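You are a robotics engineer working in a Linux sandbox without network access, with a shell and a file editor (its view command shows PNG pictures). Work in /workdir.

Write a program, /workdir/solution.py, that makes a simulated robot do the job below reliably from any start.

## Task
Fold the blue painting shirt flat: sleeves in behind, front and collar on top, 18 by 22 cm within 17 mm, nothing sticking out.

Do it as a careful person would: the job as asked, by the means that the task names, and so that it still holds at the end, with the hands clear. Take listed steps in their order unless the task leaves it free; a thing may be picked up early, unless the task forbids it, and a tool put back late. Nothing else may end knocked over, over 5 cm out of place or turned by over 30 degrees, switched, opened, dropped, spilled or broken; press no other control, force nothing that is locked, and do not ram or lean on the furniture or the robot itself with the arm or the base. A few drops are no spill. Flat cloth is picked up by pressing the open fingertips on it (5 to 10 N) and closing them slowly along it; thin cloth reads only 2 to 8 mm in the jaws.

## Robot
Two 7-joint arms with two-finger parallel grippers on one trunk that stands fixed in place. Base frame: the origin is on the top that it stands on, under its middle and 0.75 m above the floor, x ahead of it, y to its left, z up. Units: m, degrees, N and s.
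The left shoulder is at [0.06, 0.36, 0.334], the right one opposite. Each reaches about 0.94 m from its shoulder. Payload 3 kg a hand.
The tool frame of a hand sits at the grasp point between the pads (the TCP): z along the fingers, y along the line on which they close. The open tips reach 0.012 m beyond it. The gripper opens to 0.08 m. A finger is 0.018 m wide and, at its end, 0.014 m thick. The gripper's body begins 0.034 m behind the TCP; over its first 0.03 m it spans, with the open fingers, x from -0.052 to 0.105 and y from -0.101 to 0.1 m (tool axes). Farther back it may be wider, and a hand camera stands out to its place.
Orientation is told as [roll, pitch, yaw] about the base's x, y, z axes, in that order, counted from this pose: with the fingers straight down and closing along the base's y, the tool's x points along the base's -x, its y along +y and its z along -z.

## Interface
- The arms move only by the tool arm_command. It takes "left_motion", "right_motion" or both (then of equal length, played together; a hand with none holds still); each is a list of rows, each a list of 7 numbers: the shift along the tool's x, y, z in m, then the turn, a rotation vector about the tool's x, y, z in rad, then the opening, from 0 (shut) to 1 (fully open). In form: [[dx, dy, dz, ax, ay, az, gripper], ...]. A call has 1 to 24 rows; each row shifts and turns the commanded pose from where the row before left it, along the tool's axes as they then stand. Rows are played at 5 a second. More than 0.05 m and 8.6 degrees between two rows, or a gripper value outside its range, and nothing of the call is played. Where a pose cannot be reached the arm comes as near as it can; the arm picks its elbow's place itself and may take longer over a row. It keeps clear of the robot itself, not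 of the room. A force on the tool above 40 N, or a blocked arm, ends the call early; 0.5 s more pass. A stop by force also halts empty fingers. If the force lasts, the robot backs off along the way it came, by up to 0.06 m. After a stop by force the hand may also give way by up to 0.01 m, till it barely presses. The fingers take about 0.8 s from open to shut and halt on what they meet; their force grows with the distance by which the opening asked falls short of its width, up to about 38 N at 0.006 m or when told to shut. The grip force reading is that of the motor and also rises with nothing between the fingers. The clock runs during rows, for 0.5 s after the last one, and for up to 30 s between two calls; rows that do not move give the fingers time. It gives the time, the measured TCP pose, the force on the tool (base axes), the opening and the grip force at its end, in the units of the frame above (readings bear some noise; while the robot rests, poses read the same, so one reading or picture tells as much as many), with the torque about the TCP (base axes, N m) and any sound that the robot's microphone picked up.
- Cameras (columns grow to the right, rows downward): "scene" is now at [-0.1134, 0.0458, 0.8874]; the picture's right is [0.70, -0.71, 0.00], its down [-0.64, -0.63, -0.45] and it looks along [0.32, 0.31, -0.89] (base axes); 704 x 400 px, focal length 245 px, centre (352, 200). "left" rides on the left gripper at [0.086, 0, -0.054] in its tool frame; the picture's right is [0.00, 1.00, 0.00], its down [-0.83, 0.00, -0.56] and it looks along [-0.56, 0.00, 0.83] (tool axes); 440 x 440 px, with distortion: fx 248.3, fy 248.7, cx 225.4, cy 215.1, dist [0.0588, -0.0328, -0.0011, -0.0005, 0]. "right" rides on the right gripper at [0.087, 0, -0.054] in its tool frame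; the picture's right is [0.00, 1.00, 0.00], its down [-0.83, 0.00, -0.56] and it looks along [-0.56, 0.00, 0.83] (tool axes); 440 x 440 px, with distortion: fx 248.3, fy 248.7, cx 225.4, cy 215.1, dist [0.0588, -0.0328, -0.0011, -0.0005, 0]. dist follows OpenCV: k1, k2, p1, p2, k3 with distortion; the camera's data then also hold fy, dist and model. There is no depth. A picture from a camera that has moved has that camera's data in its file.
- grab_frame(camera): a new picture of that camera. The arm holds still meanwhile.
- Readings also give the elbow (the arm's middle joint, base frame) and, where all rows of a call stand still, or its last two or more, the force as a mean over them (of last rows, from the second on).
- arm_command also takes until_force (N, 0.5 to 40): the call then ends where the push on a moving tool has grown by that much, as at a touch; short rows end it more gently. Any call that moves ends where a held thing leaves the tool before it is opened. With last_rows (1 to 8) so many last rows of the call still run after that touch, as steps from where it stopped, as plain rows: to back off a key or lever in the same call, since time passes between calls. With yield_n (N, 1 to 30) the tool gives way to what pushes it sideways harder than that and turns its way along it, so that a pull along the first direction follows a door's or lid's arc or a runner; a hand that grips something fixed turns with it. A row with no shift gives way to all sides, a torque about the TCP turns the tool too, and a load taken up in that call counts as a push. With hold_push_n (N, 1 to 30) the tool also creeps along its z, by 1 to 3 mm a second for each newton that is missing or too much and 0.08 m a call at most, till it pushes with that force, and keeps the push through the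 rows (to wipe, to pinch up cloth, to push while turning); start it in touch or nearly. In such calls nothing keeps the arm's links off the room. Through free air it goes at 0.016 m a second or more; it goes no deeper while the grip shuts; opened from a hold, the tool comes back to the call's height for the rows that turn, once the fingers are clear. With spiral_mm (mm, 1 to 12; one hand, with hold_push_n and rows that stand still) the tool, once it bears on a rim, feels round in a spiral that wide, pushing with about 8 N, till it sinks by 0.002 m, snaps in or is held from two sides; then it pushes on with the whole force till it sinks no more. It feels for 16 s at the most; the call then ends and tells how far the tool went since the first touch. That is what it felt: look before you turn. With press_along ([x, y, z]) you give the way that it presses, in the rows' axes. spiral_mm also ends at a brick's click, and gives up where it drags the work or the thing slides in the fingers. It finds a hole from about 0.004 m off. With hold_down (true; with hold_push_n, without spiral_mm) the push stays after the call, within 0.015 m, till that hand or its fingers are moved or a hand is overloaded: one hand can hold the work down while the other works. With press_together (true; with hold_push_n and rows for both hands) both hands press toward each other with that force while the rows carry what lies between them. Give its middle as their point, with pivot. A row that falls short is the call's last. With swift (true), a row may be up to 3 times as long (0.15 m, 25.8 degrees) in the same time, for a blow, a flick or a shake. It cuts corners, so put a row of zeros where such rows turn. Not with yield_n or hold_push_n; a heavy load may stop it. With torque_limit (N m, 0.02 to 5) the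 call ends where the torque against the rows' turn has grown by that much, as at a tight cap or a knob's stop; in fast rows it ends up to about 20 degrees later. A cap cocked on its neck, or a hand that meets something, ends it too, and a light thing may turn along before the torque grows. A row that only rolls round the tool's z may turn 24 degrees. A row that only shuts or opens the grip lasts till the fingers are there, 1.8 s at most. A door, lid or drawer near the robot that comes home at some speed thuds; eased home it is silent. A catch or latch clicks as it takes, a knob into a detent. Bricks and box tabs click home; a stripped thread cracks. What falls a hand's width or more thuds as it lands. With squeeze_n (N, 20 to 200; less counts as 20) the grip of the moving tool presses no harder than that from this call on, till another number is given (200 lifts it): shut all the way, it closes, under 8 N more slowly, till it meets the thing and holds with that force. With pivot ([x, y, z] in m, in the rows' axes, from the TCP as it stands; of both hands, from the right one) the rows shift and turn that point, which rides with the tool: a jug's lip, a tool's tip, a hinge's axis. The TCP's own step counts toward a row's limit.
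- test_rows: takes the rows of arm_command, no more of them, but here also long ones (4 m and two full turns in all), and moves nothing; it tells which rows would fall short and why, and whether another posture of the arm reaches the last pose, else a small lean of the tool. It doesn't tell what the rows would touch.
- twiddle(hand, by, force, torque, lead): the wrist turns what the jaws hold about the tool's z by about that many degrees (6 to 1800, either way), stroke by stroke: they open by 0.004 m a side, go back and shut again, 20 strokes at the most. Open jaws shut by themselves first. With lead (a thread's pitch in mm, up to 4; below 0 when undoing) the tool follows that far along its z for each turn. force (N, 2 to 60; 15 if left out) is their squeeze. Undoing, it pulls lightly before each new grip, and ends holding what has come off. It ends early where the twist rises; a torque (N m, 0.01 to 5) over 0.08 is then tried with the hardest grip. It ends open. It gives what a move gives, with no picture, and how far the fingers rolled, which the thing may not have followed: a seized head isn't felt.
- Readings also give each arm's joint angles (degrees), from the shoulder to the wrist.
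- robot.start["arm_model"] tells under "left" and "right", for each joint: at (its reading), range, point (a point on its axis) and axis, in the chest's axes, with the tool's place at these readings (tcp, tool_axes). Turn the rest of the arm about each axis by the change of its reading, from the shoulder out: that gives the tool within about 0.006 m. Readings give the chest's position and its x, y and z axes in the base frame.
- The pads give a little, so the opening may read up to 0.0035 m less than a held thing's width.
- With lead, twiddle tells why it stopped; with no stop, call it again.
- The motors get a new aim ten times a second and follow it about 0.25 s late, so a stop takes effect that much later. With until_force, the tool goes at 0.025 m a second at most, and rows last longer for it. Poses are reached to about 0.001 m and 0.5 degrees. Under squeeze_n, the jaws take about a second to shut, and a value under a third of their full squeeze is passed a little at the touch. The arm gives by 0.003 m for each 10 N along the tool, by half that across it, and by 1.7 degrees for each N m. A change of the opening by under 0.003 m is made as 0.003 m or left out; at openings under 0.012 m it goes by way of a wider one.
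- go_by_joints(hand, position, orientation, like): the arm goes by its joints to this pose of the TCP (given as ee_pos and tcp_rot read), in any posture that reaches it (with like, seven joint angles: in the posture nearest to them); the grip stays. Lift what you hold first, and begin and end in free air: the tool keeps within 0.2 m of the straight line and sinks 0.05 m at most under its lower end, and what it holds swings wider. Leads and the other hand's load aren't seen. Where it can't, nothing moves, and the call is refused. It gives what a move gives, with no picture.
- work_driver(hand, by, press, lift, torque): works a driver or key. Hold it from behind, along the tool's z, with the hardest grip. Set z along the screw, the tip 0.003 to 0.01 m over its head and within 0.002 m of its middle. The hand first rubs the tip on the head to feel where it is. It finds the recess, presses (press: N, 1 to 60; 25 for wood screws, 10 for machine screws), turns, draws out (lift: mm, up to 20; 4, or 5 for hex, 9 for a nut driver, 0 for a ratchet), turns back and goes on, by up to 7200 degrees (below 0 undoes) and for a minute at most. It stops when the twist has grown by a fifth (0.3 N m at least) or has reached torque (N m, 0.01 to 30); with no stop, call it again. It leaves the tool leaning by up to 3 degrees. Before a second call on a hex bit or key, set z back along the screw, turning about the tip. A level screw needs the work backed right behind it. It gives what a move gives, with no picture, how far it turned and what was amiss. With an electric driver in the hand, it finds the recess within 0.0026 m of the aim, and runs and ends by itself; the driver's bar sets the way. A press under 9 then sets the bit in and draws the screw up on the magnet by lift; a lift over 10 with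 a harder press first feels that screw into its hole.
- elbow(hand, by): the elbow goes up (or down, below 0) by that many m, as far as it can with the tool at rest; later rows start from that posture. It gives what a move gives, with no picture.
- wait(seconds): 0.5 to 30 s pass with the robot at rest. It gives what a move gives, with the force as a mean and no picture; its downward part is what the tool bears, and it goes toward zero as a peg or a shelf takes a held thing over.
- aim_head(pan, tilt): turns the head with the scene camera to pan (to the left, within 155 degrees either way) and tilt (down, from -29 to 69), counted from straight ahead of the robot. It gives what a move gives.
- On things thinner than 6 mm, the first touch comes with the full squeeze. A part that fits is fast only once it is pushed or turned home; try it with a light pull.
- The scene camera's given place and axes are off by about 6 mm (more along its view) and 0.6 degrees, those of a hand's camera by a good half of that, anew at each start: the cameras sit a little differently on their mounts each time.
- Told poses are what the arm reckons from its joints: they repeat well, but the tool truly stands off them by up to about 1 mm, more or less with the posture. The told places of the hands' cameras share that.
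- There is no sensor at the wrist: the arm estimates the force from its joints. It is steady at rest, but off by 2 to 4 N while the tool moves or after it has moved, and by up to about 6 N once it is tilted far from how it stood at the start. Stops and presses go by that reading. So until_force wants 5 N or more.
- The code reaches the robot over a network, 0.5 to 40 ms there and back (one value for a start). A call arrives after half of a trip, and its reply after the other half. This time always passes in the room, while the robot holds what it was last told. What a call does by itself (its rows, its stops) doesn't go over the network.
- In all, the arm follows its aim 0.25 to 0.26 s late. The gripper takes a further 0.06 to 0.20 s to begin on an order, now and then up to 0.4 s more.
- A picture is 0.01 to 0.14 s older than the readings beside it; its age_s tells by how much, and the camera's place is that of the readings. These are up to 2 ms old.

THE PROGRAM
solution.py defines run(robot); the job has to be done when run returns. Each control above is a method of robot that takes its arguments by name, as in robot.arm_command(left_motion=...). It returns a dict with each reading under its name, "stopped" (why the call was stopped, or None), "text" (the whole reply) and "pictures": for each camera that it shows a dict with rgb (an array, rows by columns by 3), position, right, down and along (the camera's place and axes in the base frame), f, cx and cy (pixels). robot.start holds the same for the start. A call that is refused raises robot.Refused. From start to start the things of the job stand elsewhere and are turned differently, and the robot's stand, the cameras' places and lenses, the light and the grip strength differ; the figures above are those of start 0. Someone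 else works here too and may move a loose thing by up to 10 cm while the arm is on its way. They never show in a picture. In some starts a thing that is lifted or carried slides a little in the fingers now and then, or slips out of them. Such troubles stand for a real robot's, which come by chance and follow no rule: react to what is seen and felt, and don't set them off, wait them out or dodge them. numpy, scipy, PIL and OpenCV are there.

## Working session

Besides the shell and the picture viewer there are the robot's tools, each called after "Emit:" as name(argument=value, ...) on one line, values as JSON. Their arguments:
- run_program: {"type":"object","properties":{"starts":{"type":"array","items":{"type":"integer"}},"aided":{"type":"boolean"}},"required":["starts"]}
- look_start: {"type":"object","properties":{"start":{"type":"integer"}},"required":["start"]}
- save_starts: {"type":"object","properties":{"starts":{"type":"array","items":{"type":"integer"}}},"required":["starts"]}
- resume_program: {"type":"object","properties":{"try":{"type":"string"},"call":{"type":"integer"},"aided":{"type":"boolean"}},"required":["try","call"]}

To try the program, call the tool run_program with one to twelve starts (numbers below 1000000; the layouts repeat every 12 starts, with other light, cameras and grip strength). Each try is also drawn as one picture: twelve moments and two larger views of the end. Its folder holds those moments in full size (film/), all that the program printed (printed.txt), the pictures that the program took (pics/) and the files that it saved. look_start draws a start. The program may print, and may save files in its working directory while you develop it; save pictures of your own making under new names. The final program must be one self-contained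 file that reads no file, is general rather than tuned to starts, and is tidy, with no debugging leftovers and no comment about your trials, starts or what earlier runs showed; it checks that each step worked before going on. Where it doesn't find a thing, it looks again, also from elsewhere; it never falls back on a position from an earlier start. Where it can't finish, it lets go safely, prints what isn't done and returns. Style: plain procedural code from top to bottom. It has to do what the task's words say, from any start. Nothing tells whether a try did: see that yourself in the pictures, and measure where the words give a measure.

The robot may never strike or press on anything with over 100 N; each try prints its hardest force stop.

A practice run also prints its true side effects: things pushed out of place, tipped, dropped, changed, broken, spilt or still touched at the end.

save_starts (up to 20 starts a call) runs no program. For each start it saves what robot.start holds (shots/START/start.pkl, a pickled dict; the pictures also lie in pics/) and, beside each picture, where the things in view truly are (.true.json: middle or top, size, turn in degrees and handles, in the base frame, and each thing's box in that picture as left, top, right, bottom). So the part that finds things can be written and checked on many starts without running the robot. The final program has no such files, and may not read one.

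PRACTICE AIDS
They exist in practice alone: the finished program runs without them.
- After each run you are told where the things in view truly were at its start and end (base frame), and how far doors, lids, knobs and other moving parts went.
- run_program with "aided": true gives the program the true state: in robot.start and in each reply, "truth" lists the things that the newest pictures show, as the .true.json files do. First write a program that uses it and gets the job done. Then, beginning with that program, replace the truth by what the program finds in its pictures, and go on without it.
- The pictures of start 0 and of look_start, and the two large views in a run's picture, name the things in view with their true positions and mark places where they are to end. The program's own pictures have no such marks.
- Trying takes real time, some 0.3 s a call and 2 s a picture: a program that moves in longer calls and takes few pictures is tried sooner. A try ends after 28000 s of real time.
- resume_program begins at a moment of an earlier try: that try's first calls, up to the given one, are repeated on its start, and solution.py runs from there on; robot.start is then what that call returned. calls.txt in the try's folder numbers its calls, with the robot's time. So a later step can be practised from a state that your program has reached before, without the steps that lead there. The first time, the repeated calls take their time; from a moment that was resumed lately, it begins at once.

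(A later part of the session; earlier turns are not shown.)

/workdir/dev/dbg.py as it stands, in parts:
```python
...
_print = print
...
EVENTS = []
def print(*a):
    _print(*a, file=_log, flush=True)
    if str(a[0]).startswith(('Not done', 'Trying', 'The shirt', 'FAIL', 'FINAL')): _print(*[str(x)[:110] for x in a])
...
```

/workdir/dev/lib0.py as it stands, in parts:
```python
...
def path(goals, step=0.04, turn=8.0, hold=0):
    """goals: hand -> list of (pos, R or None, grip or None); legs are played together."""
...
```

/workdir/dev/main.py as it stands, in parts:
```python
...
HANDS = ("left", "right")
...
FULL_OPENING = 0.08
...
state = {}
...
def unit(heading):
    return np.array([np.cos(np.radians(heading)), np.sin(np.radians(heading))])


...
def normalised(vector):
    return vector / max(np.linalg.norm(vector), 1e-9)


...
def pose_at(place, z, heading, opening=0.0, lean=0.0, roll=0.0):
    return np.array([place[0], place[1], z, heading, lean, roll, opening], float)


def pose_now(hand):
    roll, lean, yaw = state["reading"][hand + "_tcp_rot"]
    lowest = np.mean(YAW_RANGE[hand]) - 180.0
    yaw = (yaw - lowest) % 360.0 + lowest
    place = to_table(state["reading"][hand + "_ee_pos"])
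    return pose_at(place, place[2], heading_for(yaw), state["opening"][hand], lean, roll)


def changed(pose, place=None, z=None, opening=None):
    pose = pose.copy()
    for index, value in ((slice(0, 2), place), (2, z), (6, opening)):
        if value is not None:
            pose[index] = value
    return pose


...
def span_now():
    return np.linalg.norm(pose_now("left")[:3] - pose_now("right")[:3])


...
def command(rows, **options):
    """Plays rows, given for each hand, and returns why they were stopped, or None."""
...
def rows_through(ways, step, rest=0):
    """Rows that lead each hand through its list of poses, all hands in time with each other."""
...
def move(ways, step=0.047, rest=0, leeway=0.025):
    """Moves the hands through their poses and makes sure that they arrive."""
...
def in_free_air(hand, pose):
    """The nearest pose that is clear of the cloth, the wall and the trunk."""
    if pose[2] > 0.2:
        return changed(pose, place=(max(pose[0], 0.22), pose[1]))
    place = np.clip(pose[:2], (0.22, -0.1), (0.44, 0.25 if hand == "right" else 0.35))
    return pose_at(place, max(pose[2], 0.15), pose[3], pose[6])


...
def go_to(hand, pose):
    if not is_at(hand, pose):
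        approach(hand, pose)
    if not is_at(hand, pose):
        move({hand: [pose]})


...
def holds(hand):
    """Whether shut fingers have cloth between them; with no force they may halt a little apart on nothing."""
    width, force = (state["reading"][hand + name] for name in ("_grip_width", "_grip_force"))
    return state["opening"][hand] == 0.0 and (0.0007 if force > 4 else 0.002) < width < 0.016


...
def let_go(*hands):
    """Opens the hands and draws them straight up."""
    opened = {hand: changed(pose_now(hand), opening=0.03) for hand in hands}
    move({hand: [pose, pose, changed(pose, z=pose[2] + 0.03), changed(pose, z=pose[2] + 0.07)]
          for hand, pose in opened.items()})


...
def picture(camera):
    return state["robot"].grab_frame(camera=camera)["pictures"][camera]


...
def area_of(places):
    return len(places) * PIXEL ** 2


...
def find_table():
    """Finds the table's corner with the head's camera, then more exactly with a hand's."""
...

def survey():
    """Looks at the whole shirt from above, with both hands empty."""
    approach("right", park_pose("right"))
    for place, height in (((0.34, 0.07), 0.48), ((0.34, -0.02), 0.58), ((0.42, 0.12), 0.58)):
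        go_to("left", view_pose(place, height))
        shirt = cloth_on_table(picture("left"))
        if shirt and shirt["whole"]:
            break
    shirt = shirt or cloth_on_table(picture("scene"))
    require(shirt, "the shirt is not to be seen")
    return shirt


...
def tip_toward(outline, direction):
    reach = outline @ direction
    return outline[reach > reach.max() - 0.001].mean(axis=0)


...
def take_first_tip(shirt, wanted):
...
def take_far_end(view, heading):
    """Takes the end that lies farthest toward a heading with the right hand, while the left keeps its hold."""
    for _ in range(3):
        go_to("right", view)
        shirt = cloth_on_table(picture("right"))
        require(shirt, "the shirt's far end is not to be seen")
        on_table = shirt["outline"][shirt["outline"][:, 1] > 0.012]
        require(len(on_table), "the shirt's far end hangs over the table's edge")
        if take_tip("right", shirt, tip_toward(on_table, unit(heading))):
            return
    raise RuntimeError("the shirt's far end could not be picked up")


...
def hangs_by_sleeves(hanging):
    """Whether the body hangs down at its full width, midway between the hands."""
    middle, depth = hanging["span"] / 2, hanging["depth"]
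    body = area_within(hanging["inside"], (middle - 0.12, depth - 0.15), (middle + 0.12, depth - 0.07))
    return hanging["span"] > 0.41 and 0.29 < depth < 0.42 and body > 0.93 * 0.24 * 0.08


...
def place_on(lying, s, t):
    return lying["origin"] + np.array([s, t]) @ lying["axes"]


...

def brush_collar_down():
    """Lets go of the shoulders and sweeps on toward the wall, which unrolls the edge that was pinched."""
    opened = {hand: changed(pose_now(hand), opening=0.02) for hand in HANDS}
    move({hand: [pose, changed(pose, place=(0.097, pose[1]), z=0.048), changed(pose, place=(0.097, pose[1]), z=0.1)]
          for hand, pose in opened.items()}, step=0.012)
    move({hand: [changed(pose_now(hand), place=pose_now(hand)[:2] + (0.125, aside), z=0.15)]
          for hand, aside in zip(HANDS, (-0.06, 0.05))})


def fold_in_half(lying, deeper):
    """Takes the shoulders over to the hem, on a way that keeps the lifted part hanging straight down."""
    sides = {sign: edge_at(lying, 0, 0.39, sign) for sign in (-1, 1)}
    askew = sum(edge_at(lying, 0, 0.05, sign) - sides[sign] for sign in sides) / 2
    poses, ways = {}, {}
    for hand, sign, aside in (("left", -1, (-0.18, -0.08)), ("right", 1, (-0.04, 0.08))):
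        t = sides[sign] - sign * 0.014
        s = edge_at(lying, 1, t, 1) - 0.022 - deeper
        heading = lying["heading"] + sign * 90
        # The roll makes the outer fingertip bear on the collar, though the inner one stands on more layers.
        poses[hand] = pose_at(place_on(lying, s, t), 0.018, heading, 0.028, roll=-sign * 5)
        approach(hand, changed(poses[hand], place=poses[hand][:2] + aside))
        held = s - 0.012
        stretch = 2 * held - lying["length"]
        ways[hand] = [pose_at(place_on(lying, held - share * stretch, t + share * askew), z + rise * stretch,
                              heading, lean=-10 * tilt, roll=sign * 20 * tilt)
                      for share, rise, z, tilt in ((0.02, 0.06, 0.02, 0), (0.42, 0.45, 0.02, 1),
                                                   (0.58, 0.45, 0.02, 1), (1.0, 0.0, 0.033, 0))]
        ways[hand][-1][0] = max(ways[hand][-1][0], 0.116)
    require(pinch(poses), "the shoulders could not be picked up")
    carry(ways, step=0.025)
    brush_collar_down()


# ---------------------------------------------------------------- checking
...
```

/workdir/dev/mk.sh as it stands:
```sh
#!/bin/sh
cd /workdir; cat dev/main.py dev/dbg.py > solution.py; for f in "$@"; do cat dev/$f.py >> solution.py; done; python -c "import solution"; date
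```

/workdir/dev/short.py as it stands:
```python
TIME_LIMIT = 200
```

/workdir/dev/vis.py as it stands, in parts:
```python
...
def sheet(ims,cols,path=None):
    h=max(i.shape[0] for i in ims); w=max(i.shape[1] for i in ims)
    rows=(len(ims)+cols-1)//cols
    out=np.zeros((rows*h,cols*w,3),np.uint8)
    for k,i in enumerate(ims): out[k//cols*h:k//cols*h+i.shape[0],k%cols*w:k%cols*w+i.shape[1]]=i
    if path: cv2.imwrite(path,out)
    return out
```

```bash
cd /workdir && grep -E "HANG|STAGE|MISS|ERROR|truth|SHORT" runs/033_start45/log.txt | cut -c1-200; python dev/sh.py 033_start45 scene 5 0.75 1 2>&1 | tail -2; cat dev/sh.py; ls runs/033_start45/pics/*.png | xargs -n1 basename | tr '\n' ' '
```

```text
      truth scene [[-0.321, -0.181, 0.003], [-0.312, -0.12, 0.002], [-0.24, -0.138, 0.001], [-0.428, -0.094, 0.002], [-0.311, -0.069, 0.002]] [0.144 0.139] 0.22 0.065
      truth left [[0.492, 0.102, 0.003], [0.455, 0.151, 0.002], [0.519, 0.19, 0.001], [0.355, 0.087, 0.002], [0.42, 0.188, 0.002]] [0.144 0.139] 0.22 0.065
      truth left [[0.492, 0.094, 0.003], [0.455, 0.143, 0.002], [0.518, 0.181, 0.001], [0.355, 0.079, 0.002], [0.419, 0.18, 0.002]] [0.144 0.139] 0.22 0.065
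STAGE 0 -> 0 area 0.0300 None
      truth left [[0.492, 0.094, 0.003], [0.455, 0.143, 0.002], [0.518, 0.181, 0.001], [0.355, 0.079, 0.002], [0.419, 0.18, 0.002]] [0.144 0.139] 0.22 0.065
      truth right [[0.284, 0.145, 0.018], [0.122, 0.225, 0.002], [0.195, 0.122, 0.001], [0.548, 0.011, 0.095], [0.37, 0.106, 0.021]] [0.423 0.01 ] 0.46 0.107
      truth right [[0.284, 0.145, 0.018], [0.122, 0.225, 0.002], [0.195, 0.122, 0.001], [0.548, 0.011, 0.095], [0.37, 0.106, 0.021]] [0.423 0.01 ] 0.46 0.107
      truth scene [[0.324, 0.26, 0.305], [0.155, 0.391, 0.497], [0.243, 0.271, 0.196], [0.517, 0.019, 0.502], [0.424, 0.115, 0.281]] [0.533 0.   ] 0.2 0.516
HANG span 0.507 depth 0.292 area 0.091 mid 0.007 True False
      truth left [[0.3, 0.169, 0.007], [0.102, 0.192, 0.004], [0.243, 0.038, 0.001], [0.588, 0.175, 0.004], [0.484, 0.096, 0.002]] [0.382 0.195] 0.52 0.041
      truth left [[0.3, 0.169, 0.007], [0.102, 0.192, 0.004], [0.243, 0.038, 0.001], [0.588, 0.175, 0.004], [0.484, 0.096, 0.002]] [0.382 0.195] 0.52 0.041
      truth right [[0.42, 0.107, 0.002], [0.537, 0.024, 0.096], [0.253, 0.12, 0.013], [0.13, 0.092, 0.001], [0.194, 0.255, 0.012]] [0.421 0.   ] 0.45 0.102
      truth right [[0.42, 0.107, 0.002], [0.537, 0.024, 0.096], [0.253, 0.12, 0.013], [0.13, 0.092, 0.001], [0.194, 0.255, 0.012]] [0.421 0.   ] 0.45 0.102
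      truth scene [[0.336, 0.163, 0.293], [0.502, 0.043, 0.508], [0.388, 0.185, 0.208], [0.138, 0.352, 0.454], [0.242, 0.339, 0.328]] [0.482 0.   ] 0.22 0.515
HANG span 0.483 depth 0.356 area 0.099 mid -0.022 False True
      truth left [[0.369, 0.125, 0.012], [0.559, 0.201, 0.002], [0.395, 0.154, 0.001], [0.102, 0.205, 0.015], [0.207, 0.212, 0.012]] [0.059 0.469] 0.32 0.071
      truth left [[0.369, 0.125, 0.012], [0.559, 0.201, 0.002], [0.395, 0.154, 0.001], [0.102, 0.205, 0.015], [0.207, 0.212, 0.012]] [0.059 0.469] 0.32 0.071
      truth right [[0.558, 0.013, 0.101], [0.406, 0.101, 0.001], [0.151, 0.228, 0.004], [0.308, 0.154, 0.001], [0.179, 0.085, 0.002]] [0.442 0.   ] 0.39 0.104
      truth right [[0.558, 0.013, 0.101], [0.406, 0.101, 0.001], [0.151, 0.228, 0.004], [0.308, 0.154, 0.001], [0.179, 0.085, 0.002]] [0.442 0.   ] 0.39 0.104
      truth scene [[0.527, 0.018, 0.507], [0.384, 0.178, 0.289], [0.165, 0.388, 0.37], [0.334, 0.186, 0.295], [0.186, 0.349, 0.43]] [0.544 0.   ] 0.15 0.519
HANG span 0.505 depth 0.256 area 0.081 mid -0.017 False True
      truth left [[0.582, 0.17, 0.007], [0.417, 0.116, 0.002], [0.093, 0.196, 0.008], [0.368, 0.09, 0.001], [0.144, 0.2, 0.005]] [0.49  0.079] 0.39 0.07
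ERROR RuntimeError('the sleeves were not found') ['advance', 'lay_out_hem']
      truth left [[0.582, 0.17, 0.007], [0.417, 0.116, 0.002], [0.093, 0.196, 0.008], [0.368, 0.09, 0.001], [0.144, 0.2, 0.005]] [0.49  0.079] 0.39 0.07
STAGE 1 -> 0 area 0.0565 None
3
import sys,glob; sys.path.insert(0,'/workdir/dev')
from vis import *
import os
run=sys.argv[1]; pat=sys.argv[2] if len(sys.argv)>2 else ''; cols=int(sys.argv[3]) if len(sys.argv)>3 else 4; sc=float(sys.argv[4]) if len(sys.argv)>4 else 1
skip=int(sys.argv[5]) if len(sys.argv)>5 else 0
ims=[]
for d in sorted(glob.glob(f'/workdir/runs/{run}*')):
  fs=[f for f in sorted(glob.glob(d+'/pics/*.png')) if not os.path.basename(f).startswith('000_') and (not pat or any(p in os.path.basename(f) for p in pat.split(',')))]
  for f in fs[skip:]:
    b=os.path.basename(f)
    im=cv2.imread(f)
    if 'scene' in b: im=im[:,132:572].copy()
    else: im=im[::-1,::-1].copy()
    im=cv2.resize(im,None,fx=sc,fy=sc,interpolation=cv2.INTER_AREA if sc<1 else cv2.INTER_CUBIC)
    cv2.putText(im,d.split('start')[-1]+' '+b[:-4],(4,14),0,0.45,(0,0,255),1)
    ims.append(im)
sheet(ims,cols,'/workdir/pics/m0.png'); print(len(ims))
000_left.png 000_right.png 000_scene.png 003_scene.png 005_left.png 009_left.png 013_left.png 026_right.png 030_right.png 039_scene.png 049_left.png 053_left.png 066_right.png 070_right.png 079_scene.png 089_left.png 092_left.png 105_right.png 108_right.png 116_scene.png 125_left.png 126_left.png 
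```

```bash
cd /workdir && cat > dev/ms.py <<'E'
"""ms.py cols scale file... -> pics/m0.png"""
import sys,os; sys.path.insert(0,'/workdir/dev')
from vis import *
cols,sc=int(sys.argv[1]),float(sys.argv[2]); ims=[]
for f in sys.argv[3:]:
    b=os.path.basename(f); im=cv2.imread(f)
    im=cv2.copyMakeBorder(im[:,132:572],0,40,0,0,0) if 'scene' in b else im[::-1,::-1].copy()
    im=cv2.resize(im,None,fx=sc,fy=sc,interpolation=cv2.INTER_AREA if sc<1 else cv2.INTER_CUBIC)
    cv2.putText(im,f.split('start')[-1].split('/')[0]+' '+b[:-4],(4,14),0,0.45,(0,0,255),1); ims.append(im)
sheet(ims,cols,'/workdir/pics/m0.png')
E
P=runs/033_start45/pics; Q=runs/033_start28/pics; ls $Q/*.png | xargs -n1 basename | head -16 | tr '\n' ' '; python dev/ms.py 5 0.8 $P/026_right.png $P/039_scene.png $P/049_left.png $P/066_right.png $P/079_scene.png $P/089_left.png $P/105_right.png $P/116_scene.png $(ls $Q/0[23]*_right.png | head -2)
```

```text
000_left.png 000_right.png 000_scene.png 003_scene.png 005_left.png 009_left.png 013_left.png 026_right.png 030_right.png 034_right.png 037_right.png 041_right.png 045_right.png 052_left.png 056_left.png 069_right.png xargs: basename: terminated by signal 13
```

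View /workdir/pics/m0.png

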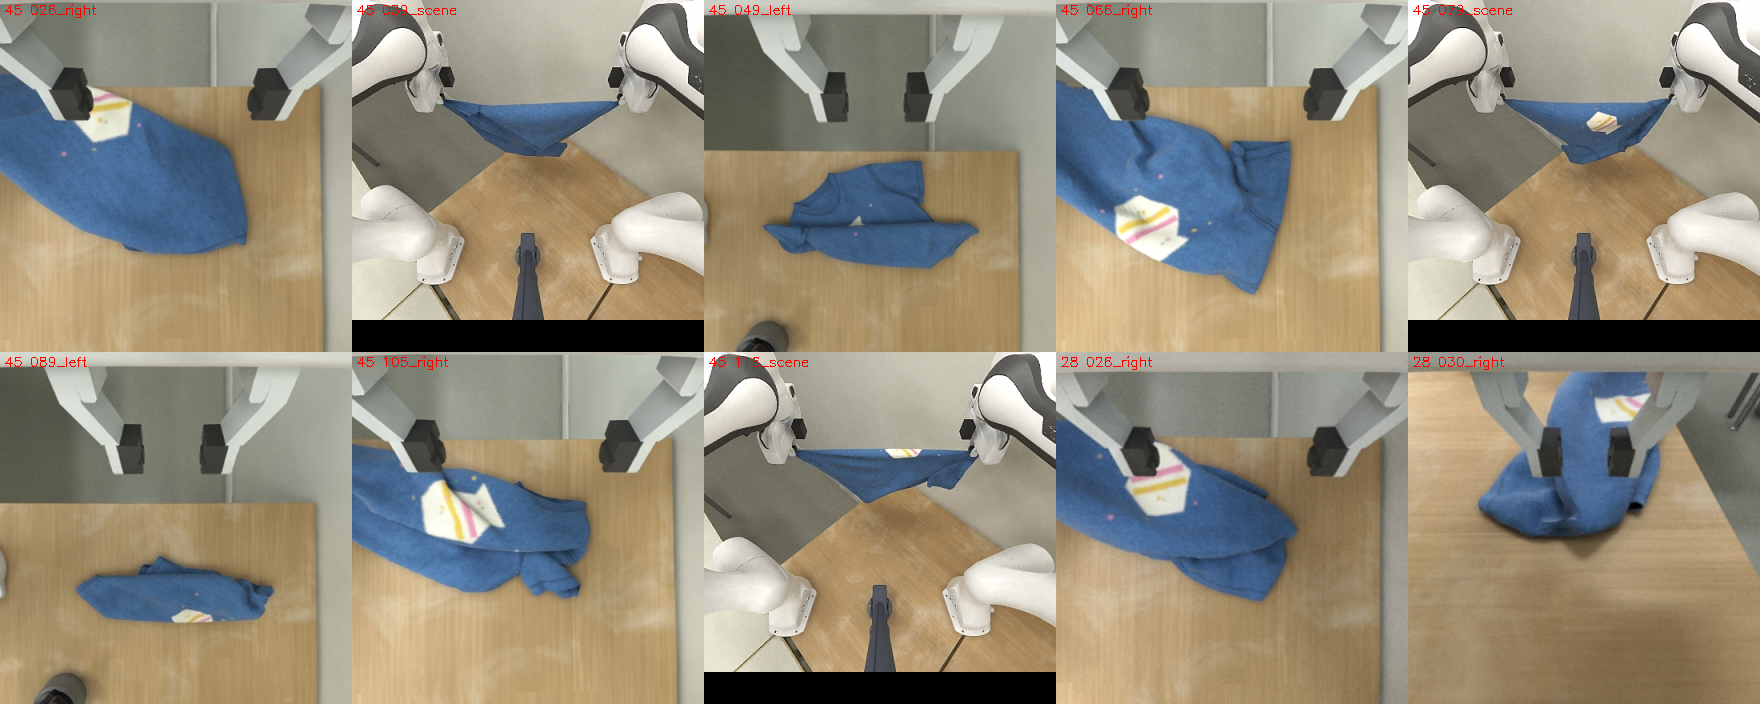

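```bash
cd /workdir && python - <<'E'
import glob,re,ast
rows=[]
for f in sorted(glob.glob('runs/0[23]*/log.txt')):
    L=open(f).read().split('\n')
    for i,l in enumerate(L):
        if l.startswith('HANG') and 'truth scene' in L[i-1]:
            c=ast.literal_eval(L[i-1][L[i-1].index('[['):L[i-1].index(']]')+2])
            m=re.findall(r'-?\d+\.\d+',l)
            lab='S' if min(c[2][2],c[3][2])>0.40 and max(c[0][2],c[1][2])<0.3 else 'x'
            rows.append((lab,*map(float,m[:4]),l.split()[-2:],f.split('/')[1],[round(p[2],2) for p in c]))
S=[r for r in rows if r[0]=='S']
import numpy as np
A=np.array([r[1:5] for r in S]); print(len(S),'S: span,depth,area,mid\n',np.percentile(A,[0,2,10,50,90,98,100],axis=0).round(3))
print([ (r[6],r[1:6]) for r in S if r[5]!=['True','True']])
for r in rows:
    if r[0]!='S': print(r[1:])
E
```

```text
47 S: span,depth,area,mid
 [[ 0.428  0.319  0.099 -0.033]
 [ 0.46   0.323  0.099 -0.032]
 [ 0.497  0.332  0.107 -0.016]
 [ 0.507  0.358  0.118 -0.004]
 [ 0.508  0.371  0.124  0.007]
 [ 0.509  0.386  0.126  0.011]
 [ 0.509  0.389  0.128  0.011]]
[('028_start19', (0.504, 0.349, 0.119, 0.003, ['True', 'False'])), ('028_start19', (0.5, 0.339, 0.122, 0.011, ['True', 'False']))]
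(0.507, 0.231, 0.083, -0.032, ['False', 'False'], '028_start13', [0.29, 0.44, 0.27, 0.5, 0.31])
(0.502, 0.339, 0.099, -0.014, ['False', 'False'], '028_start19', [0.49, 0.35, 0.46, 0.23, 0.35])
(0.494, 0.35, 0.105, -0.011, ['False', 'False'], '028_start19', [0.49, 0.36, 0.48, 0.22, 0.33])
(0.507, 0.261, 0.088, 0.032, ['False', 'False'], '028_start19', [0.5, 0.34, 0.49, 0.23, 0.32])
(0.507, 0.304, 0.104, 0.028, ['False', 'False'], '028_start19', [0.5, 0.27, 0.32, 0.33, 0.48])
(0.508, 0.3, 0.087, -0.021, ['False', 'False'], '028_start19', [0.52, 0.3, 0.41, 0.25, 0.38])
(0.508, 0.338, 0.101, -0.005, ['False', 'False'], '028_start19', [0.52, 0.32, 0.49, 0.21, 0.31])
(0.488, 0.276, 0.095, -0.021, ['False', 'False'], '028_start19', [0.31, 0.41, 0.29, 0.51, 0.34])
(0.461, 0.293, 0.091, -0.017, ['True', 'False'], '028_start19', [0.29, 0.51, 0.28, 0.51, 0.32])
(0.507, 0.304, 0.088, -0.006, ['False', 'False'], '028_start19', [0.31, 0.5, 0.26, 0.45, 0.38])
(0.499, 0.282, 0.084, -0.017, ['False', 'False'], '028_start19', [0.3, 0.5, 0.29, 0.42, 0.42])
(0.507, 0.23, 0.079, -0.012, ['False', 'False'], '033_start26', [0.3, 0.47, 0.28, 0.5, 0.32])
(0.508, 0.293, 0.087, -0.042, ['False', 'False'], '033_start28', [0.3, 0.43, 0.28, 0.51, 0.32])
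(0.493, 0.273, 0.079, -0.043, ['False', 'False'], '033_start39', [0.3, 0.43, 0.3, 0.51, 0.34])
(0.507, 0.292, 0.091, 0.007, ['True', 'False'], '033_start45', [0.3, 0.5, 0.2, 0.5, 0.28])
(0.483, 0.356, 0.099, -0.022, ['False', 'True'], '033_start45', [0.29, 0.51, 0.21, 0.45, 0.33])
(0.505, 0.256, 0.081, -0.017, ['False', 'True'], '033_start45', [0.51, 0.29, 0.37, 0.29, 0.43])
```

```bash
cd /workdir && python - <<'E'
import glob,re,collections
st=collections.Counter(); lost=[]
for f in sorted(glob.glob('runs/0[23]*/log.txt')):
    if int(f.split('/')[1][:3])<23: continue
    L=[l for l in open(f).read().split('\n') if not l.startswith('      ')]
    for i,l in enumerate(L):
        if 'hold_push_n' in l and not L[i+1].startswith('MISS') and not (i+2<len(L) and L[i+2].startswith('MISS')):
            dt=float(l.split('/')[0])-float(L[i-1].split('/')[0])
            for h,w,g in re.findall(r'\| (\w) [^|]*? w([\d.]+) g(\d+)',l):
                nxt=[]
                for m in L[i+1:i+9]:
                    x=re.findall(r'\| '+h+r' [^|]*? w([\d.]+) g(\d+)',m)
                    if x:
                        if float(x[0][0])>15: break
                        nxt.append((float(x[0][0]),int(x[0][1]),'left the tool' in m and ('(left hand' in m)==(h=='l')))
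                low=int(g)<20
                gone=any(n[2] or n[0]<0.5 for n in nxt)
                st[(low, 'stays low' if low and nxt and nxt[0][1]<20 else '', gone)]+=1
                if gone: lost.append((f.split('/')[1],l.split('/')[0],h,w,g,round(dt,1),nxt))
for k,v in sorted(st.items()): print(k,v)
for x in lost: print(x)
E
grep -n "squeeze" -r dev/*.py | head
```

```text
Traceback (most recent call last):
  File "<stdin>", line 8, in <module>
ValueError: could not convert string to float: 'touch r 0.5022 0.1959 0.0170 h88.7 l-0.2 r0.0 F[-0.8  0.9  1.5] M[-0.28 -0.06 -0.14] w30.1 J[66.1, 26.4, 3.5, 141.1, -7.5, 12.5, 32.8]'
```

```bash
cd /workdir && cat > dev/grip.py <<'E'
import glob,re,collections,sys
st=collections.Counter(); lost=[]
for f in sorted(glob.glob('/workdir/runs/*/log.txt')):
    name=f.split('/')[-2]
    if int(name[:3])<int(sys.argv[1]): continue
    L=[l for l in open(f).read().split('\n') if re.match(r'\s*\d+\.\d/|MISS',l)]
    for i,l in enumerate(L):
        if 'hold_push_n' in l and not any(x.startswith('MISS') for x in L[i+1:i+3]):
            for h,w,g in re.findall(r'\| (\w) [^|]*? w([\d.]+) g(\d+)',l):
                nxt=[]
                for m in L[i+1:i+9]:
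                    x=re.findall(r'\| '+h+r' [^|]*? w([\d.]+) g(\d+)',m)
                    if x:
                        if float(x[0][0])>15: break
                        nxt.append((float(x[0][0]),int(x[0][1]),'left the tool' in m and ('(left hand' in m)==(h=='l')))
                low=int(g)<20
                gone=any(n[2] or n[0]<0.5 for n in nxt)
                st[('low' if low else 'full', 'stays low' if low and nxt and nxt[0][1]<20 else '', 'lost' if gone else '')]+=1
                if gone: lost.append((name,l.split('/')[0],h,w,g,nxt))
for k,v in sorted(st.items()): print(k,v)
for x in lost: print(x)
E
python dev/grip.py 28
```

```text
('full', '', '') 113
('full', '', 'lost') 1
('low', '', '') 54
('low', '', 'lost') 2
('low', 'stays low', '') 219
('low', 'stays low', 'lost') 4
('028_start18', '244.5', 'l', '4.0', '3', [(0.0, 16, True)])
('028_start20', '244.7', 'l', '1.7', '2', [(0.8, 0, True)])
('028_start22', '208.9', 'l', '1.8', '24', [(0.0, 18, True)])
('029_start15', '207.0', 'l', '22.3', '0', [(12.4, 0, False), (0.0, 26, False)])
('029_start15', '208.7', 'l', '12.4', '0', [(0.0, 26, False)])
('033_start26', '228.4', 'l', '1.9', '8', [(0.0, 0, True)])
('033_start43', '206.3', 'l', '2.7', '4', [(0.0, 28, True)])
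```

```bash
cd /workdir && cat > dev/sq.py <<'E'

def _run(robot):
    state.update(robot=robot, reading=robot.start, opening={hand: FULL_OPENING for hand in HANDS})
    find_table()
    take_first_tip(survey(), None)
    out = []
    def note(tag): out.append('%s w%.1f g%.0f t%.1f' % (tag, 1000 * state['reading']['left_grip_width'], state['reading']['left_grip_force'], state['reading']['clock']))
    note('pinch')
    print(state['reading']['text'])
    command({'left': [[0] * 7] * 2}); note('shut')
    print(state['reading']['text'])
    command({'left': [[0] * 7] * 2}, squeeze_n=45); note('sq45')
    print(state['reading']['text'])
    move({'left': [changed(pose_now('left'), z=0.06)]}); note('lift')
    command({'left': [[0] * 7] * 2}, squeeze_n=200); note('sq200')
    let_go('left')
    shirt = survey()
    command({'left': [[0] * 6 + [0.4]] * 1}, squeeze_n=40)
    take_first_tip(shirt, None); note('pinch40')
    move({'left': [changed(pose_now('left'), z=0.06)]}); note('lift')
    let_go('left')
    _print('\n'.join(out))
E
dev/mk.sh short sq
```

```text
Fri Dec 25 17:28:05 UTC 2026
```

Emit:
run_program(starts=[28,26,43], aided=true)

```text
start 28: the program ran to its end; ended at 55 s after 31 calls; force stops 0; side effects: none; picture: runs/034_start28/film.png
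truly, at the start (base frame, m): blue painting shirt middle [0.165, 0.003, 0.022], its own corners (two of the hem, then the upper outer ends) [[0.175, 0.058, 0.003], [0.167, -0.004, 0.002], [0.095, 0.013, 0.001], [0.284, -0.028, 0.002]], the middle of its top edge [0.166, -0.055, 0.002], 22% lying open
truly, at the end (base frame, m): blue painting shirt middle [0.169, 0.001, 0.021], its own corners (two of the hem, then the upper outer ends) [[0.176, 0.058, 0.002], [0.167, -0.004, 0.002], [0.095, 0.013, 0.001], [0.292, -0.032, 0.008]], the middle of its top edge [0.167, -0.055, 0.003], 23% lying open
pinch w2.8 g5 t27.1
shut w2.8 g5 t28.0
sq45 w2.8 g5 t28.9
lift w1.9 g45 t30.1
sq200 w1.9 g45 t31.1
pinch40 w2.5 g45 t53.1
lift w2.5 g45 t53.8
FINAL  0 0.064

start 26: the program ran to its end; ended at 60 s after 31 calls; force stops 0; side effects: none; picture: runs/034_start26/film.png
truly, at the start (base frame, m): blue painting shirt middle [0.251, 0.139, 0.022], its own corners (two of the hem, then the upper outer ends) [[0.286, 0.182, 0.003], [0.249, 0.132, 0.002], [0.195, 0.181, 0.001], [0.339, 0.054, 0.002]], the middle of its top edge [0.224, 0.088, 0.002], 22% lying open
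truly, at the end (base frame, m): blue painting shirt middle [0.254, 0.135, 0.021], its own corners (two of the hem, then the upper outer ends) [[0.288, 0.182, 0.002], [0.25, 0.132, 0.002], [0.195, 0.181, 0.001], [0.343, 0.041, 0.001]], the middle of its top edge [0.225, 0.087, 0.003], 23% lying open
pinch w3.4 g10 t27.5
shut w3.4 g10 t28.4
sq45 w3.4 g10 t29.3
lift w3.4 g10 t30.1
sq200 w3.4 g9 t31.0
pinch40 w3.6 g8 t57.6
lift w3.6 g8 t58.5
FINAL  0 0.064

start 43: the program ran to its end; ended at 50 s after 31 calls; force stops 0; side effects: none; picture: runs/034_start43/film.png
truly, at the start (base frame, m): blue painting shirt middle [0.217, 0.022, 0.022], its own corners (two of the hem, then the upper outer ends) [[0.254, 0.064, 0.003], [0.216, 0.015, 0.002], [0.162, 0.066, 0.001], [0.303, -0.066, 0.002]], the middle of its top edge [0.189, -0.028, 0.002], 22% lying open
truly, at the end (base frame, m): blue painting shirt middle [0.22, 0.018, 0.021], its own corners (two of the hem, then the upper outer ends) [[0.255, 0.064, 0.002], [0.216, 0.015, 0.002], [0.162, 0.066, 0.001], [0.303, -0.082, 0.003]], the middle of its top edge [0.189, -0.028, 0.002], 23% lying open
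pinch w2.0 g36 t22.3
shut w2.0 g36 t23.2
sq45 w2.0 g36 t24.1
lift w2.0 g36 t24.8
sq200 w2.0 g36 t25.7
pinch40 w2.2 g36 t47.8
lift w2.2 g36 t48.7
FINAL  0 0.064
```

```bash
cd /workdir && python - <<'E'
s=open('dev/main.py').read()
old=s[s.index('def brush_collar_down():'):s.index('def fold_in_half(lying, deeper):')]
new='''def brush_collar_down(lying):
    """Strokes each shoulder toward the hem with one fingertip, which turns over an edge that stands up."""
    hem = place_on(lying, 0.0, lying["width"] / 2)[0]
    ways = {}
    for hand, sign in zip(HANDS, (-1, 1)):
        now = pose_now(hand)
        ways[hand] = [pose_at((max(hem + s, 0.135), now[1]), z, now[3], FULL_OPENING, roll=sign * 8)
                      for s, z in ((0.16, 0.09), (0.15, 0.045), (0.1, 0.04), (0.05, 0.04), (0.05, 0.1))]
    move(ways, step=0.02)


'''
s=s.replace(old,new)
s=s.replace('''    carry(ways, step=0.025)
    brush_collar_down()
''','''    carry(ways, step=0.025)
    let_go(*HANDS)
    brush_collar_down(lying)
''')
s=s.replace('''stretch = 2 * held - lying["length"]
''','''stretch = 2 * held - lying["length"] + 0.004
''').replace('max(ways[hand][-1][0], 0.116)','max(ways[hand][-1][0], 0.112)')
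s=s.replace('''def survey():
    """Looks at the whole shirt from above, with both hands empty."""
''','''def draw_apart():
    """Takes empty hands that stand side by side up and away from each other."""
    poses = {hand: pose_now(hand) for hand in HANDS}
    apart = 0.055 * normalised(poses["left"][:2] - poses["right"][:2])
    move({hand: [changed(pose, z=max(pose[2], 0.08)), in_free_air(hand, changed(pose, place=pose[:2] + sign * apart))]
          for sign, (hand, pose) in zip((1, -1), poses.items())}, leeway=0.06)


def survey():
    """Looks at the whole shirt from above, with both hands empty."""
    if span_now() < 0.22:
        draw_apart()
''')
s=s.replace('''    return hanging["span"] > 0.41 and 0.29 < depth < 0.42 and body > 0.93 * 0.24 * 0.08''','''    return (hanging["span"] > 0.41 and 0.31 < depth < 0.42 and area_of(hanging["inside"]) > 0.095
            and body > 0.93 * 0.24 * 0.08)''')
s=s.replace('''    for _ in range(3):
        go_to("right", view)''','''    for turn in (0, -30, 30):
        go_to("right", view)''').replace('tip_toward(on_table, unit(heading))','tip_toward(on_table, unit(heading + turn))')
open('dev/main.py','w').write(s)
E
cat > dev/rel.py <<'E'

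def look():
    for h in HANDS:
        shot = picture(h)
        state['n'] = state.get('n', 0) + 1
        cv2.imwrite('rel_%s_%02d.png' % (h, state['n']), np.asarray(shot['rgb'])[:, :, ::-1])
_fold_in_half = fold_in_half
def fold_in_half(lying, deeper):
    global pinch, carry, let_go
    keep = pinch, carry, let_go
    def p(poses):
        move({hand: [changed(pose, z=0.06), changed(pose, z=pose[2] + 0.014)] for hand, pose in poses.items()})
        command(rows_through({hand: [changed(pose, z=0.011)] for hand, pose in poses.items()}, 0.005), until_force=6)
        look()
        command({hand: [[0, 0, 0, 0, 0, 0, opening / FULL_OPENING]
                    for opening in (pose[6], *np.linspace(pose[6], 0.0125, 5), *[0.0] * 5)]
             for hand, pose in poses.items()}, hold_push_n=7)
        if all(holds(hand) for hand in poses):
            return True
        keep[2](*poses)
        print('MISS'); EVENTS.append('miss')
        return False
    def c(ways, step):
        keep[1]({h: w[:2] for h, w in ways.items()}, step); look()
        keep[1]({h: w[2:] for h, w in ways.items()}, step); look()
    def l(*hands):
        keep[2](*hands); look()
    pinch, carry, let_go = p, c, l
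    try:
        _fold_in_half(lying, deeper)
        look()
    finally:
        pinch, carry, let_go = keep
E
cat >> dev/short.py <<'E'
MOST_STEPS = 10
E
dev/mk.sh short rel
```

```text
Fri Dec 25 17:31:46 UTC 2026
```

Emit:
run_program(starts=[26,33,38,43,44,45,46,47,52,57], aided=true)

```text
start 26: the program ran to its end; ended at 243 s after 106 calls; force stops 0; side effects: none; picture: runs/035_start26/film.png
truly, at the start (base frame, m): blue painting shirt middle [0.251, 0.139, 0.022], its own corners (two of the hem, then the upper outer ends) [[0.286, 0.182, 0.003], [0.249, 0.132, 0.002], [0.195, 0.181, 0.001], [0.339, 0.054, 0.002]], the middle of its top edge [0.224, 0.088, 0.002], 22% lying open
truly, at the end (base frame, m): blue painting shirt middle [0.506, -0.075, 0.013], its own corners (two of the hem, then the upper outer ends) [[0.597, -0.129, 0.022], [0.567, -0.179, 0.014], [0.462, -0.128, 0.01], [0.546, -0.034, 0.009]], the middle of its top edge [0.581, -0.132, 0.013], 27% lying open
Trying again: the shirt slipped out of the fingers
The shirt is folded.
FINAL 0 Sf 1 2 3 4 [0.187 0.22 ] 0.034

start 33: the program ran to its end; ended at 238 s after 105 calls; force stops 0; side effects: none; picture: runs/035_start33/film.png
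truly, at the start (base frame, m): blue painting shirt middle [0.31, 0.127, 0.022], its own corners (two of the hem, then the upper outer ends) [[0.321, 0.181, 0.003], [0.312, 0.12, 0.002], [0.24, 0.138, 0.001], [0.428, 0.094, 0.002]], the middle of its top edge [0.311, 0.069, 0.002], 22% lying open
truly, at the end (base frame, m): blue painting shirt middle [0.524, -0.071, 0.014], its own corners (two of the hem, then the upper outer ends) [[0.633, -0.1, 0.009], [0.571, -0.127, 0.007], [0.519, -0.099, 0.009], [0.546, 0.014, 0.016]], the middle of its top edge [0.61, -0.119, 0.007], 26% lying open
The shirt is folded.
FINAL 0 Sf 1 2 3 4 [0.192 0.208] 0.037

start 38: the program ran to its end; ended at 236 s after 106 calls; force stops 0; side effects: none; picture: runs/035_start38/film.png
truly, at the start (base frame, m): blue painting shirt middle [0.251, 0.139, 0.022], its own corners (two of the hem, then the upper outer ends) [[0.286, 0.182, 0.003], [0.249, 0.132, 0.002], [0.195, 0.181, 0.001], [0.339, 0.054, 0.002]], the middle of its top edge [0.224, 0.088, 0.002], 22% lying open
truly, at the end (base frame, m): blue painting shirt middle [0.515, -0.076, 0.014], its own corners (two of the hem, then the upper outer ends) [[0.614, -0.135, 0.014], [0.577, -0.163, 0.011], [0.477, -0.126, 0.009], [0.549, -0.037, 0.018]], the middle of its top edge [0.573, -0.138, 0.023], 25% lying open
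The shirt is folded.
FINAL 0 Sf 1 2 3 4 [0.177 0.212] 0.039

start 43: the program ran to its end; ended at 221 s after 106 calls; force stops 0; side effects: none; picture: runs/035_start43/film.png
truly, at the start (base frame, m): blue painting shirt middle [0.217, 0.022, 0.022], its own corners (two of the hem, then the upper outer ends) [[0.254, 0.064, 0.003], [0.216, 0.015, 0.002], [0.162, 0.066, 0.001], [0.303, -0.066, 0.002]], the middle of its top edge [0.189, -0.028, 0.002], 22% lying open
truly, at the end (base frame, m): blue painting shirt middle [0.456, -0.151, 0.014], its own corners (two of the hem, then the upper outer ends) [[0.558, -0.192, 0.018], [0.522, -0.236, 0.008], [0.45, -0.174, 0.006], [0.504, -0.104, 0.009]], the middle of its top edge [0.531, -0.195, 0.017], 26% lying open
The shirt is folded.
FINAL 0 Sf 1 2 3 4 [0.191 0.214] 0.046

start 44: the program ran to its end; ended at 233 s after 106 calls; force stops 0; side effects: none; picture: runs/035_start44/film.png
truly, at the start (base frame, m): blue painting shirt middle [0.251, 0.102, 0.022], its own corners (two of the hem, then the upper outer ends) [[0.247, 0.157, 0.003], [0.255, 0.096, 0.002], [0.181, 0.093, 0.001], [0.374, 0.102, 0.002]], the middle of its top edge [0.267, 0.046, 0.002], 22% lying open
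truly, at the end (base frame, m): blue painting shirt middle [0.501, -0.068, 0.013], its own corners (two of the hem, then the upper outer ends) [[0.594, -0.133, 0.01], [0.558, -0.179, 0.013], [0.413, -0.101, 0.012], [0.551, -0.023, 0.009]], the middle of its top edge [0.562, -0.131, 0.006], 27% lying open
The shirt is folded.
FINAL 0 Sf 1 2 3 4 [0.184 0.216] 0.039

start 45: the program ran to its end; ended at 234 s after 106 calls; force stops 0; side effects: none; picture: runs/035_start45/film.png
truly, at the start (base frame, m): blue painting shirt middle [0.31, 0.127, 0.022], its own corners (two of the hem, then the upper outer ends) [[0.321, 0.181, 0.003], [0.312, 0.12, 0.002], [0.24, 0.138, 0.001], [0.428, 0.094, 0.002]], the middle of its top edge [0.311, 0.069, 0.002], 22% lying open
truly, at the end (base frame, m): blue painting shirt middle [0.508, -0.06, 0.015], its own corners (two of the hem, then the upper outer ends) [[0.612, -0.116, 0.014], [0.58, -0.137, 0.012], [0.472, -0.084, 0.022], [0.546, -0.022, 0.012]], the middle of its top edge [0.576, -0.125, 0.018], 25% lying open
The shirt is folded.
FINAL 0 Sf 1 2 3 4 [0.171 0.21 ] 0.041

start 46: the program ran to its end; ended at 241 s after 120 calls; force stops 1, the hardest at 40 N; side effects: none; picture: runs/035_start46/film.png
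truly, at the start (base frame, m): blue painting shirt middle [0.246, 0.092, 0.022], its own corners (two of the hem, then the upper outer ends) [[0.274, 0.14, 0.003], [0.246, 0.085, 0.002], [0.184, 0.125, 0.001], [0.347, 0.022, 0.002]], the middle of its top edge [0.228, 0.037, 0.002], 22% lying open
truly, at the end (base frame, m): blue painting shirt middle [0.371, -0.016, 0.014], its own corners (two of the hem, then the upper outer ends) [[0.546, -0.163, 0.006], [0.442, -0.007, 0.016], [0.264, 0.191, 0.005], [0.503, -0.046, 0.001]], the middle of its top edge [0.282, 0.065, 0.003], 36% lying open
Trying again: a move was stopped: stopped in row 3 (right hand): the force on the tool passed its limit at 40 N (the reading
Trying again: the hem does not lie open
Not done: the shirt is not folded as asked.
FINAL 0 miss d Sf 0 d Sf 0 0 0.049

start 47: the program ran to its end; ended at 238 s after 106 calls; force stops 0; side effects: none; picture: runs/035_start47/film.png
truly, at the start (base frame, m): blue painting shirt middle [0.302, 0.081, 0.022], its own corners (two of the hem, then the upper outer ends) [[0.314, 0.135, 0.003], [0.304, 0.074, 0.002], [0.233, 0.092, 0.001], [0.42, 0.047, 0.002]], the middle of its top edge [0.302, 0.023, 0.002], 22% lying open
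truly, at the end (base frame, m): blue painting shirt middle [0.512, -0.072, 0.014], its own corners (two of the hem, then the upper outer ends) [[0.608, -0.117, 0.015], [0.585, -0.162, 0.016], [0.479, -0.105, 0.015], [0.551, -0.028, 0.01]], the middle of its top edge [0.578, -0.141, 0.015], 25% lying open
The shirt is folded.
FINAL 0 Sf 1 2 3 4 [0.184 0.215] 0.036

start 52: the program ran to its end; ended at 230 s after 106 calls; force stops 0; side effects: none; picture: runs/035_start52/film.png
truly, at the start (base frame, m): blue painting shirt middle [0.165, 0.003, 0.022], its own corners (two of the hem, then the upper outer ends) [[0.175, 0.058, 0.003], [0.167, -0.004, 0.002], [0.095, 0.013, 0.001], [0.284, -0.028, 0.002]], the middle of its top edge [0.166, -0.055, 0.002], 22% lying open
truly, at the end (base frame, m): blue painting shirt middle [0.432, -0.116, 0.014], its own corners (two of the hem, then the upper outer ends) [[0.536, -0.184, 0.011], [0.501, -0.208, 0.012], [0.394, -0.142, 0.015], [0.465, -0.021, 0.011]], the middle of its top edge [0.504, -0.176, 0.008], 27% lying open
The shirt is folded.
FINAL 0 Sf 1 2 3 4 [0.183 0.219] 0.042

start 57: the program ran to its end; ended at 224 s after 95 calls; force stops 0; side effects: none; picture: runs/035_start57/film.png
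truly, at the start (base frame, m): blue painting shirt middle [0.31, 0.127, 0.022], its own corners (two of the hem, then the upper outer ends) [[0.321, 0.181, 0.003], [0.312, 0.12, 0.002], [0.24, 0.138, 0.001], [0.428, 0.094, 0.002]], the middle of its top edge [0.311, 0.069, 0.002], 22% lying open
truly, at the end (base frame, m): blue painting shirt middle [0.423, 0.054, 0.016], its own corners (two of the hem, then the upper outer ends) [[0.458, -0.082, 0.003], [0.498, -0.171, 0.013], [0.421, 0.119, 0.001], [0.47, 0.131, 0.001]], the middle of its top edge [0.325, 0.215, 0.009], 36% lying open
Trying again: the shirt slipped out of the fingers
Not done: the shirt is not folded as asked.
FINAL 0 Sf 1 2 0 0 [0.194 0.447] 0.046
```

```bash
cd /workdir && cat > dev/rv.py <<'E'
"""rv.py RUN starts -> pics/m0.png : release pictures"""
import sys,glob,cv2,numpy as np
run=sys.argv[1]; rows=[]
for s in sys.argv[2].split(','):
    d=f'/workdir/runs/{run}_start{s}/'
    ims=[]
    for h in ('left','right'):
      F=sorted(glob.glob(d+f'rel_{h}*.png'))[-5:]
      for f in F+[None]*(5-len(F)):
        if f is None: ims.append(np.zeros((200,200,3),np.uint8)); continue
        im=cv2.resize(cv2.imread(f)[150:430,85:365],(200,200),interpolation=cv2.INTER_AREA)
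        im=cv2.convertScaleAbs(im,alpha=1.4)
        cv2.putText(im,s+' '+f.split('/')[-1][4:-4],(2,12),0,0.45,(0,0,255),1)
        ims.append(im)
    rows.append(np.hstack(ims))
cv2.imwrite('/workdir/pics/m0.png',np.vstack(rows))
E
python dev/rv.py 035 33,38,43,44,45,47,52;  python dev/tv.py 035 left -1: 5 0.0008 0.04,0.36,0.0,0.27
```

```text
10
```

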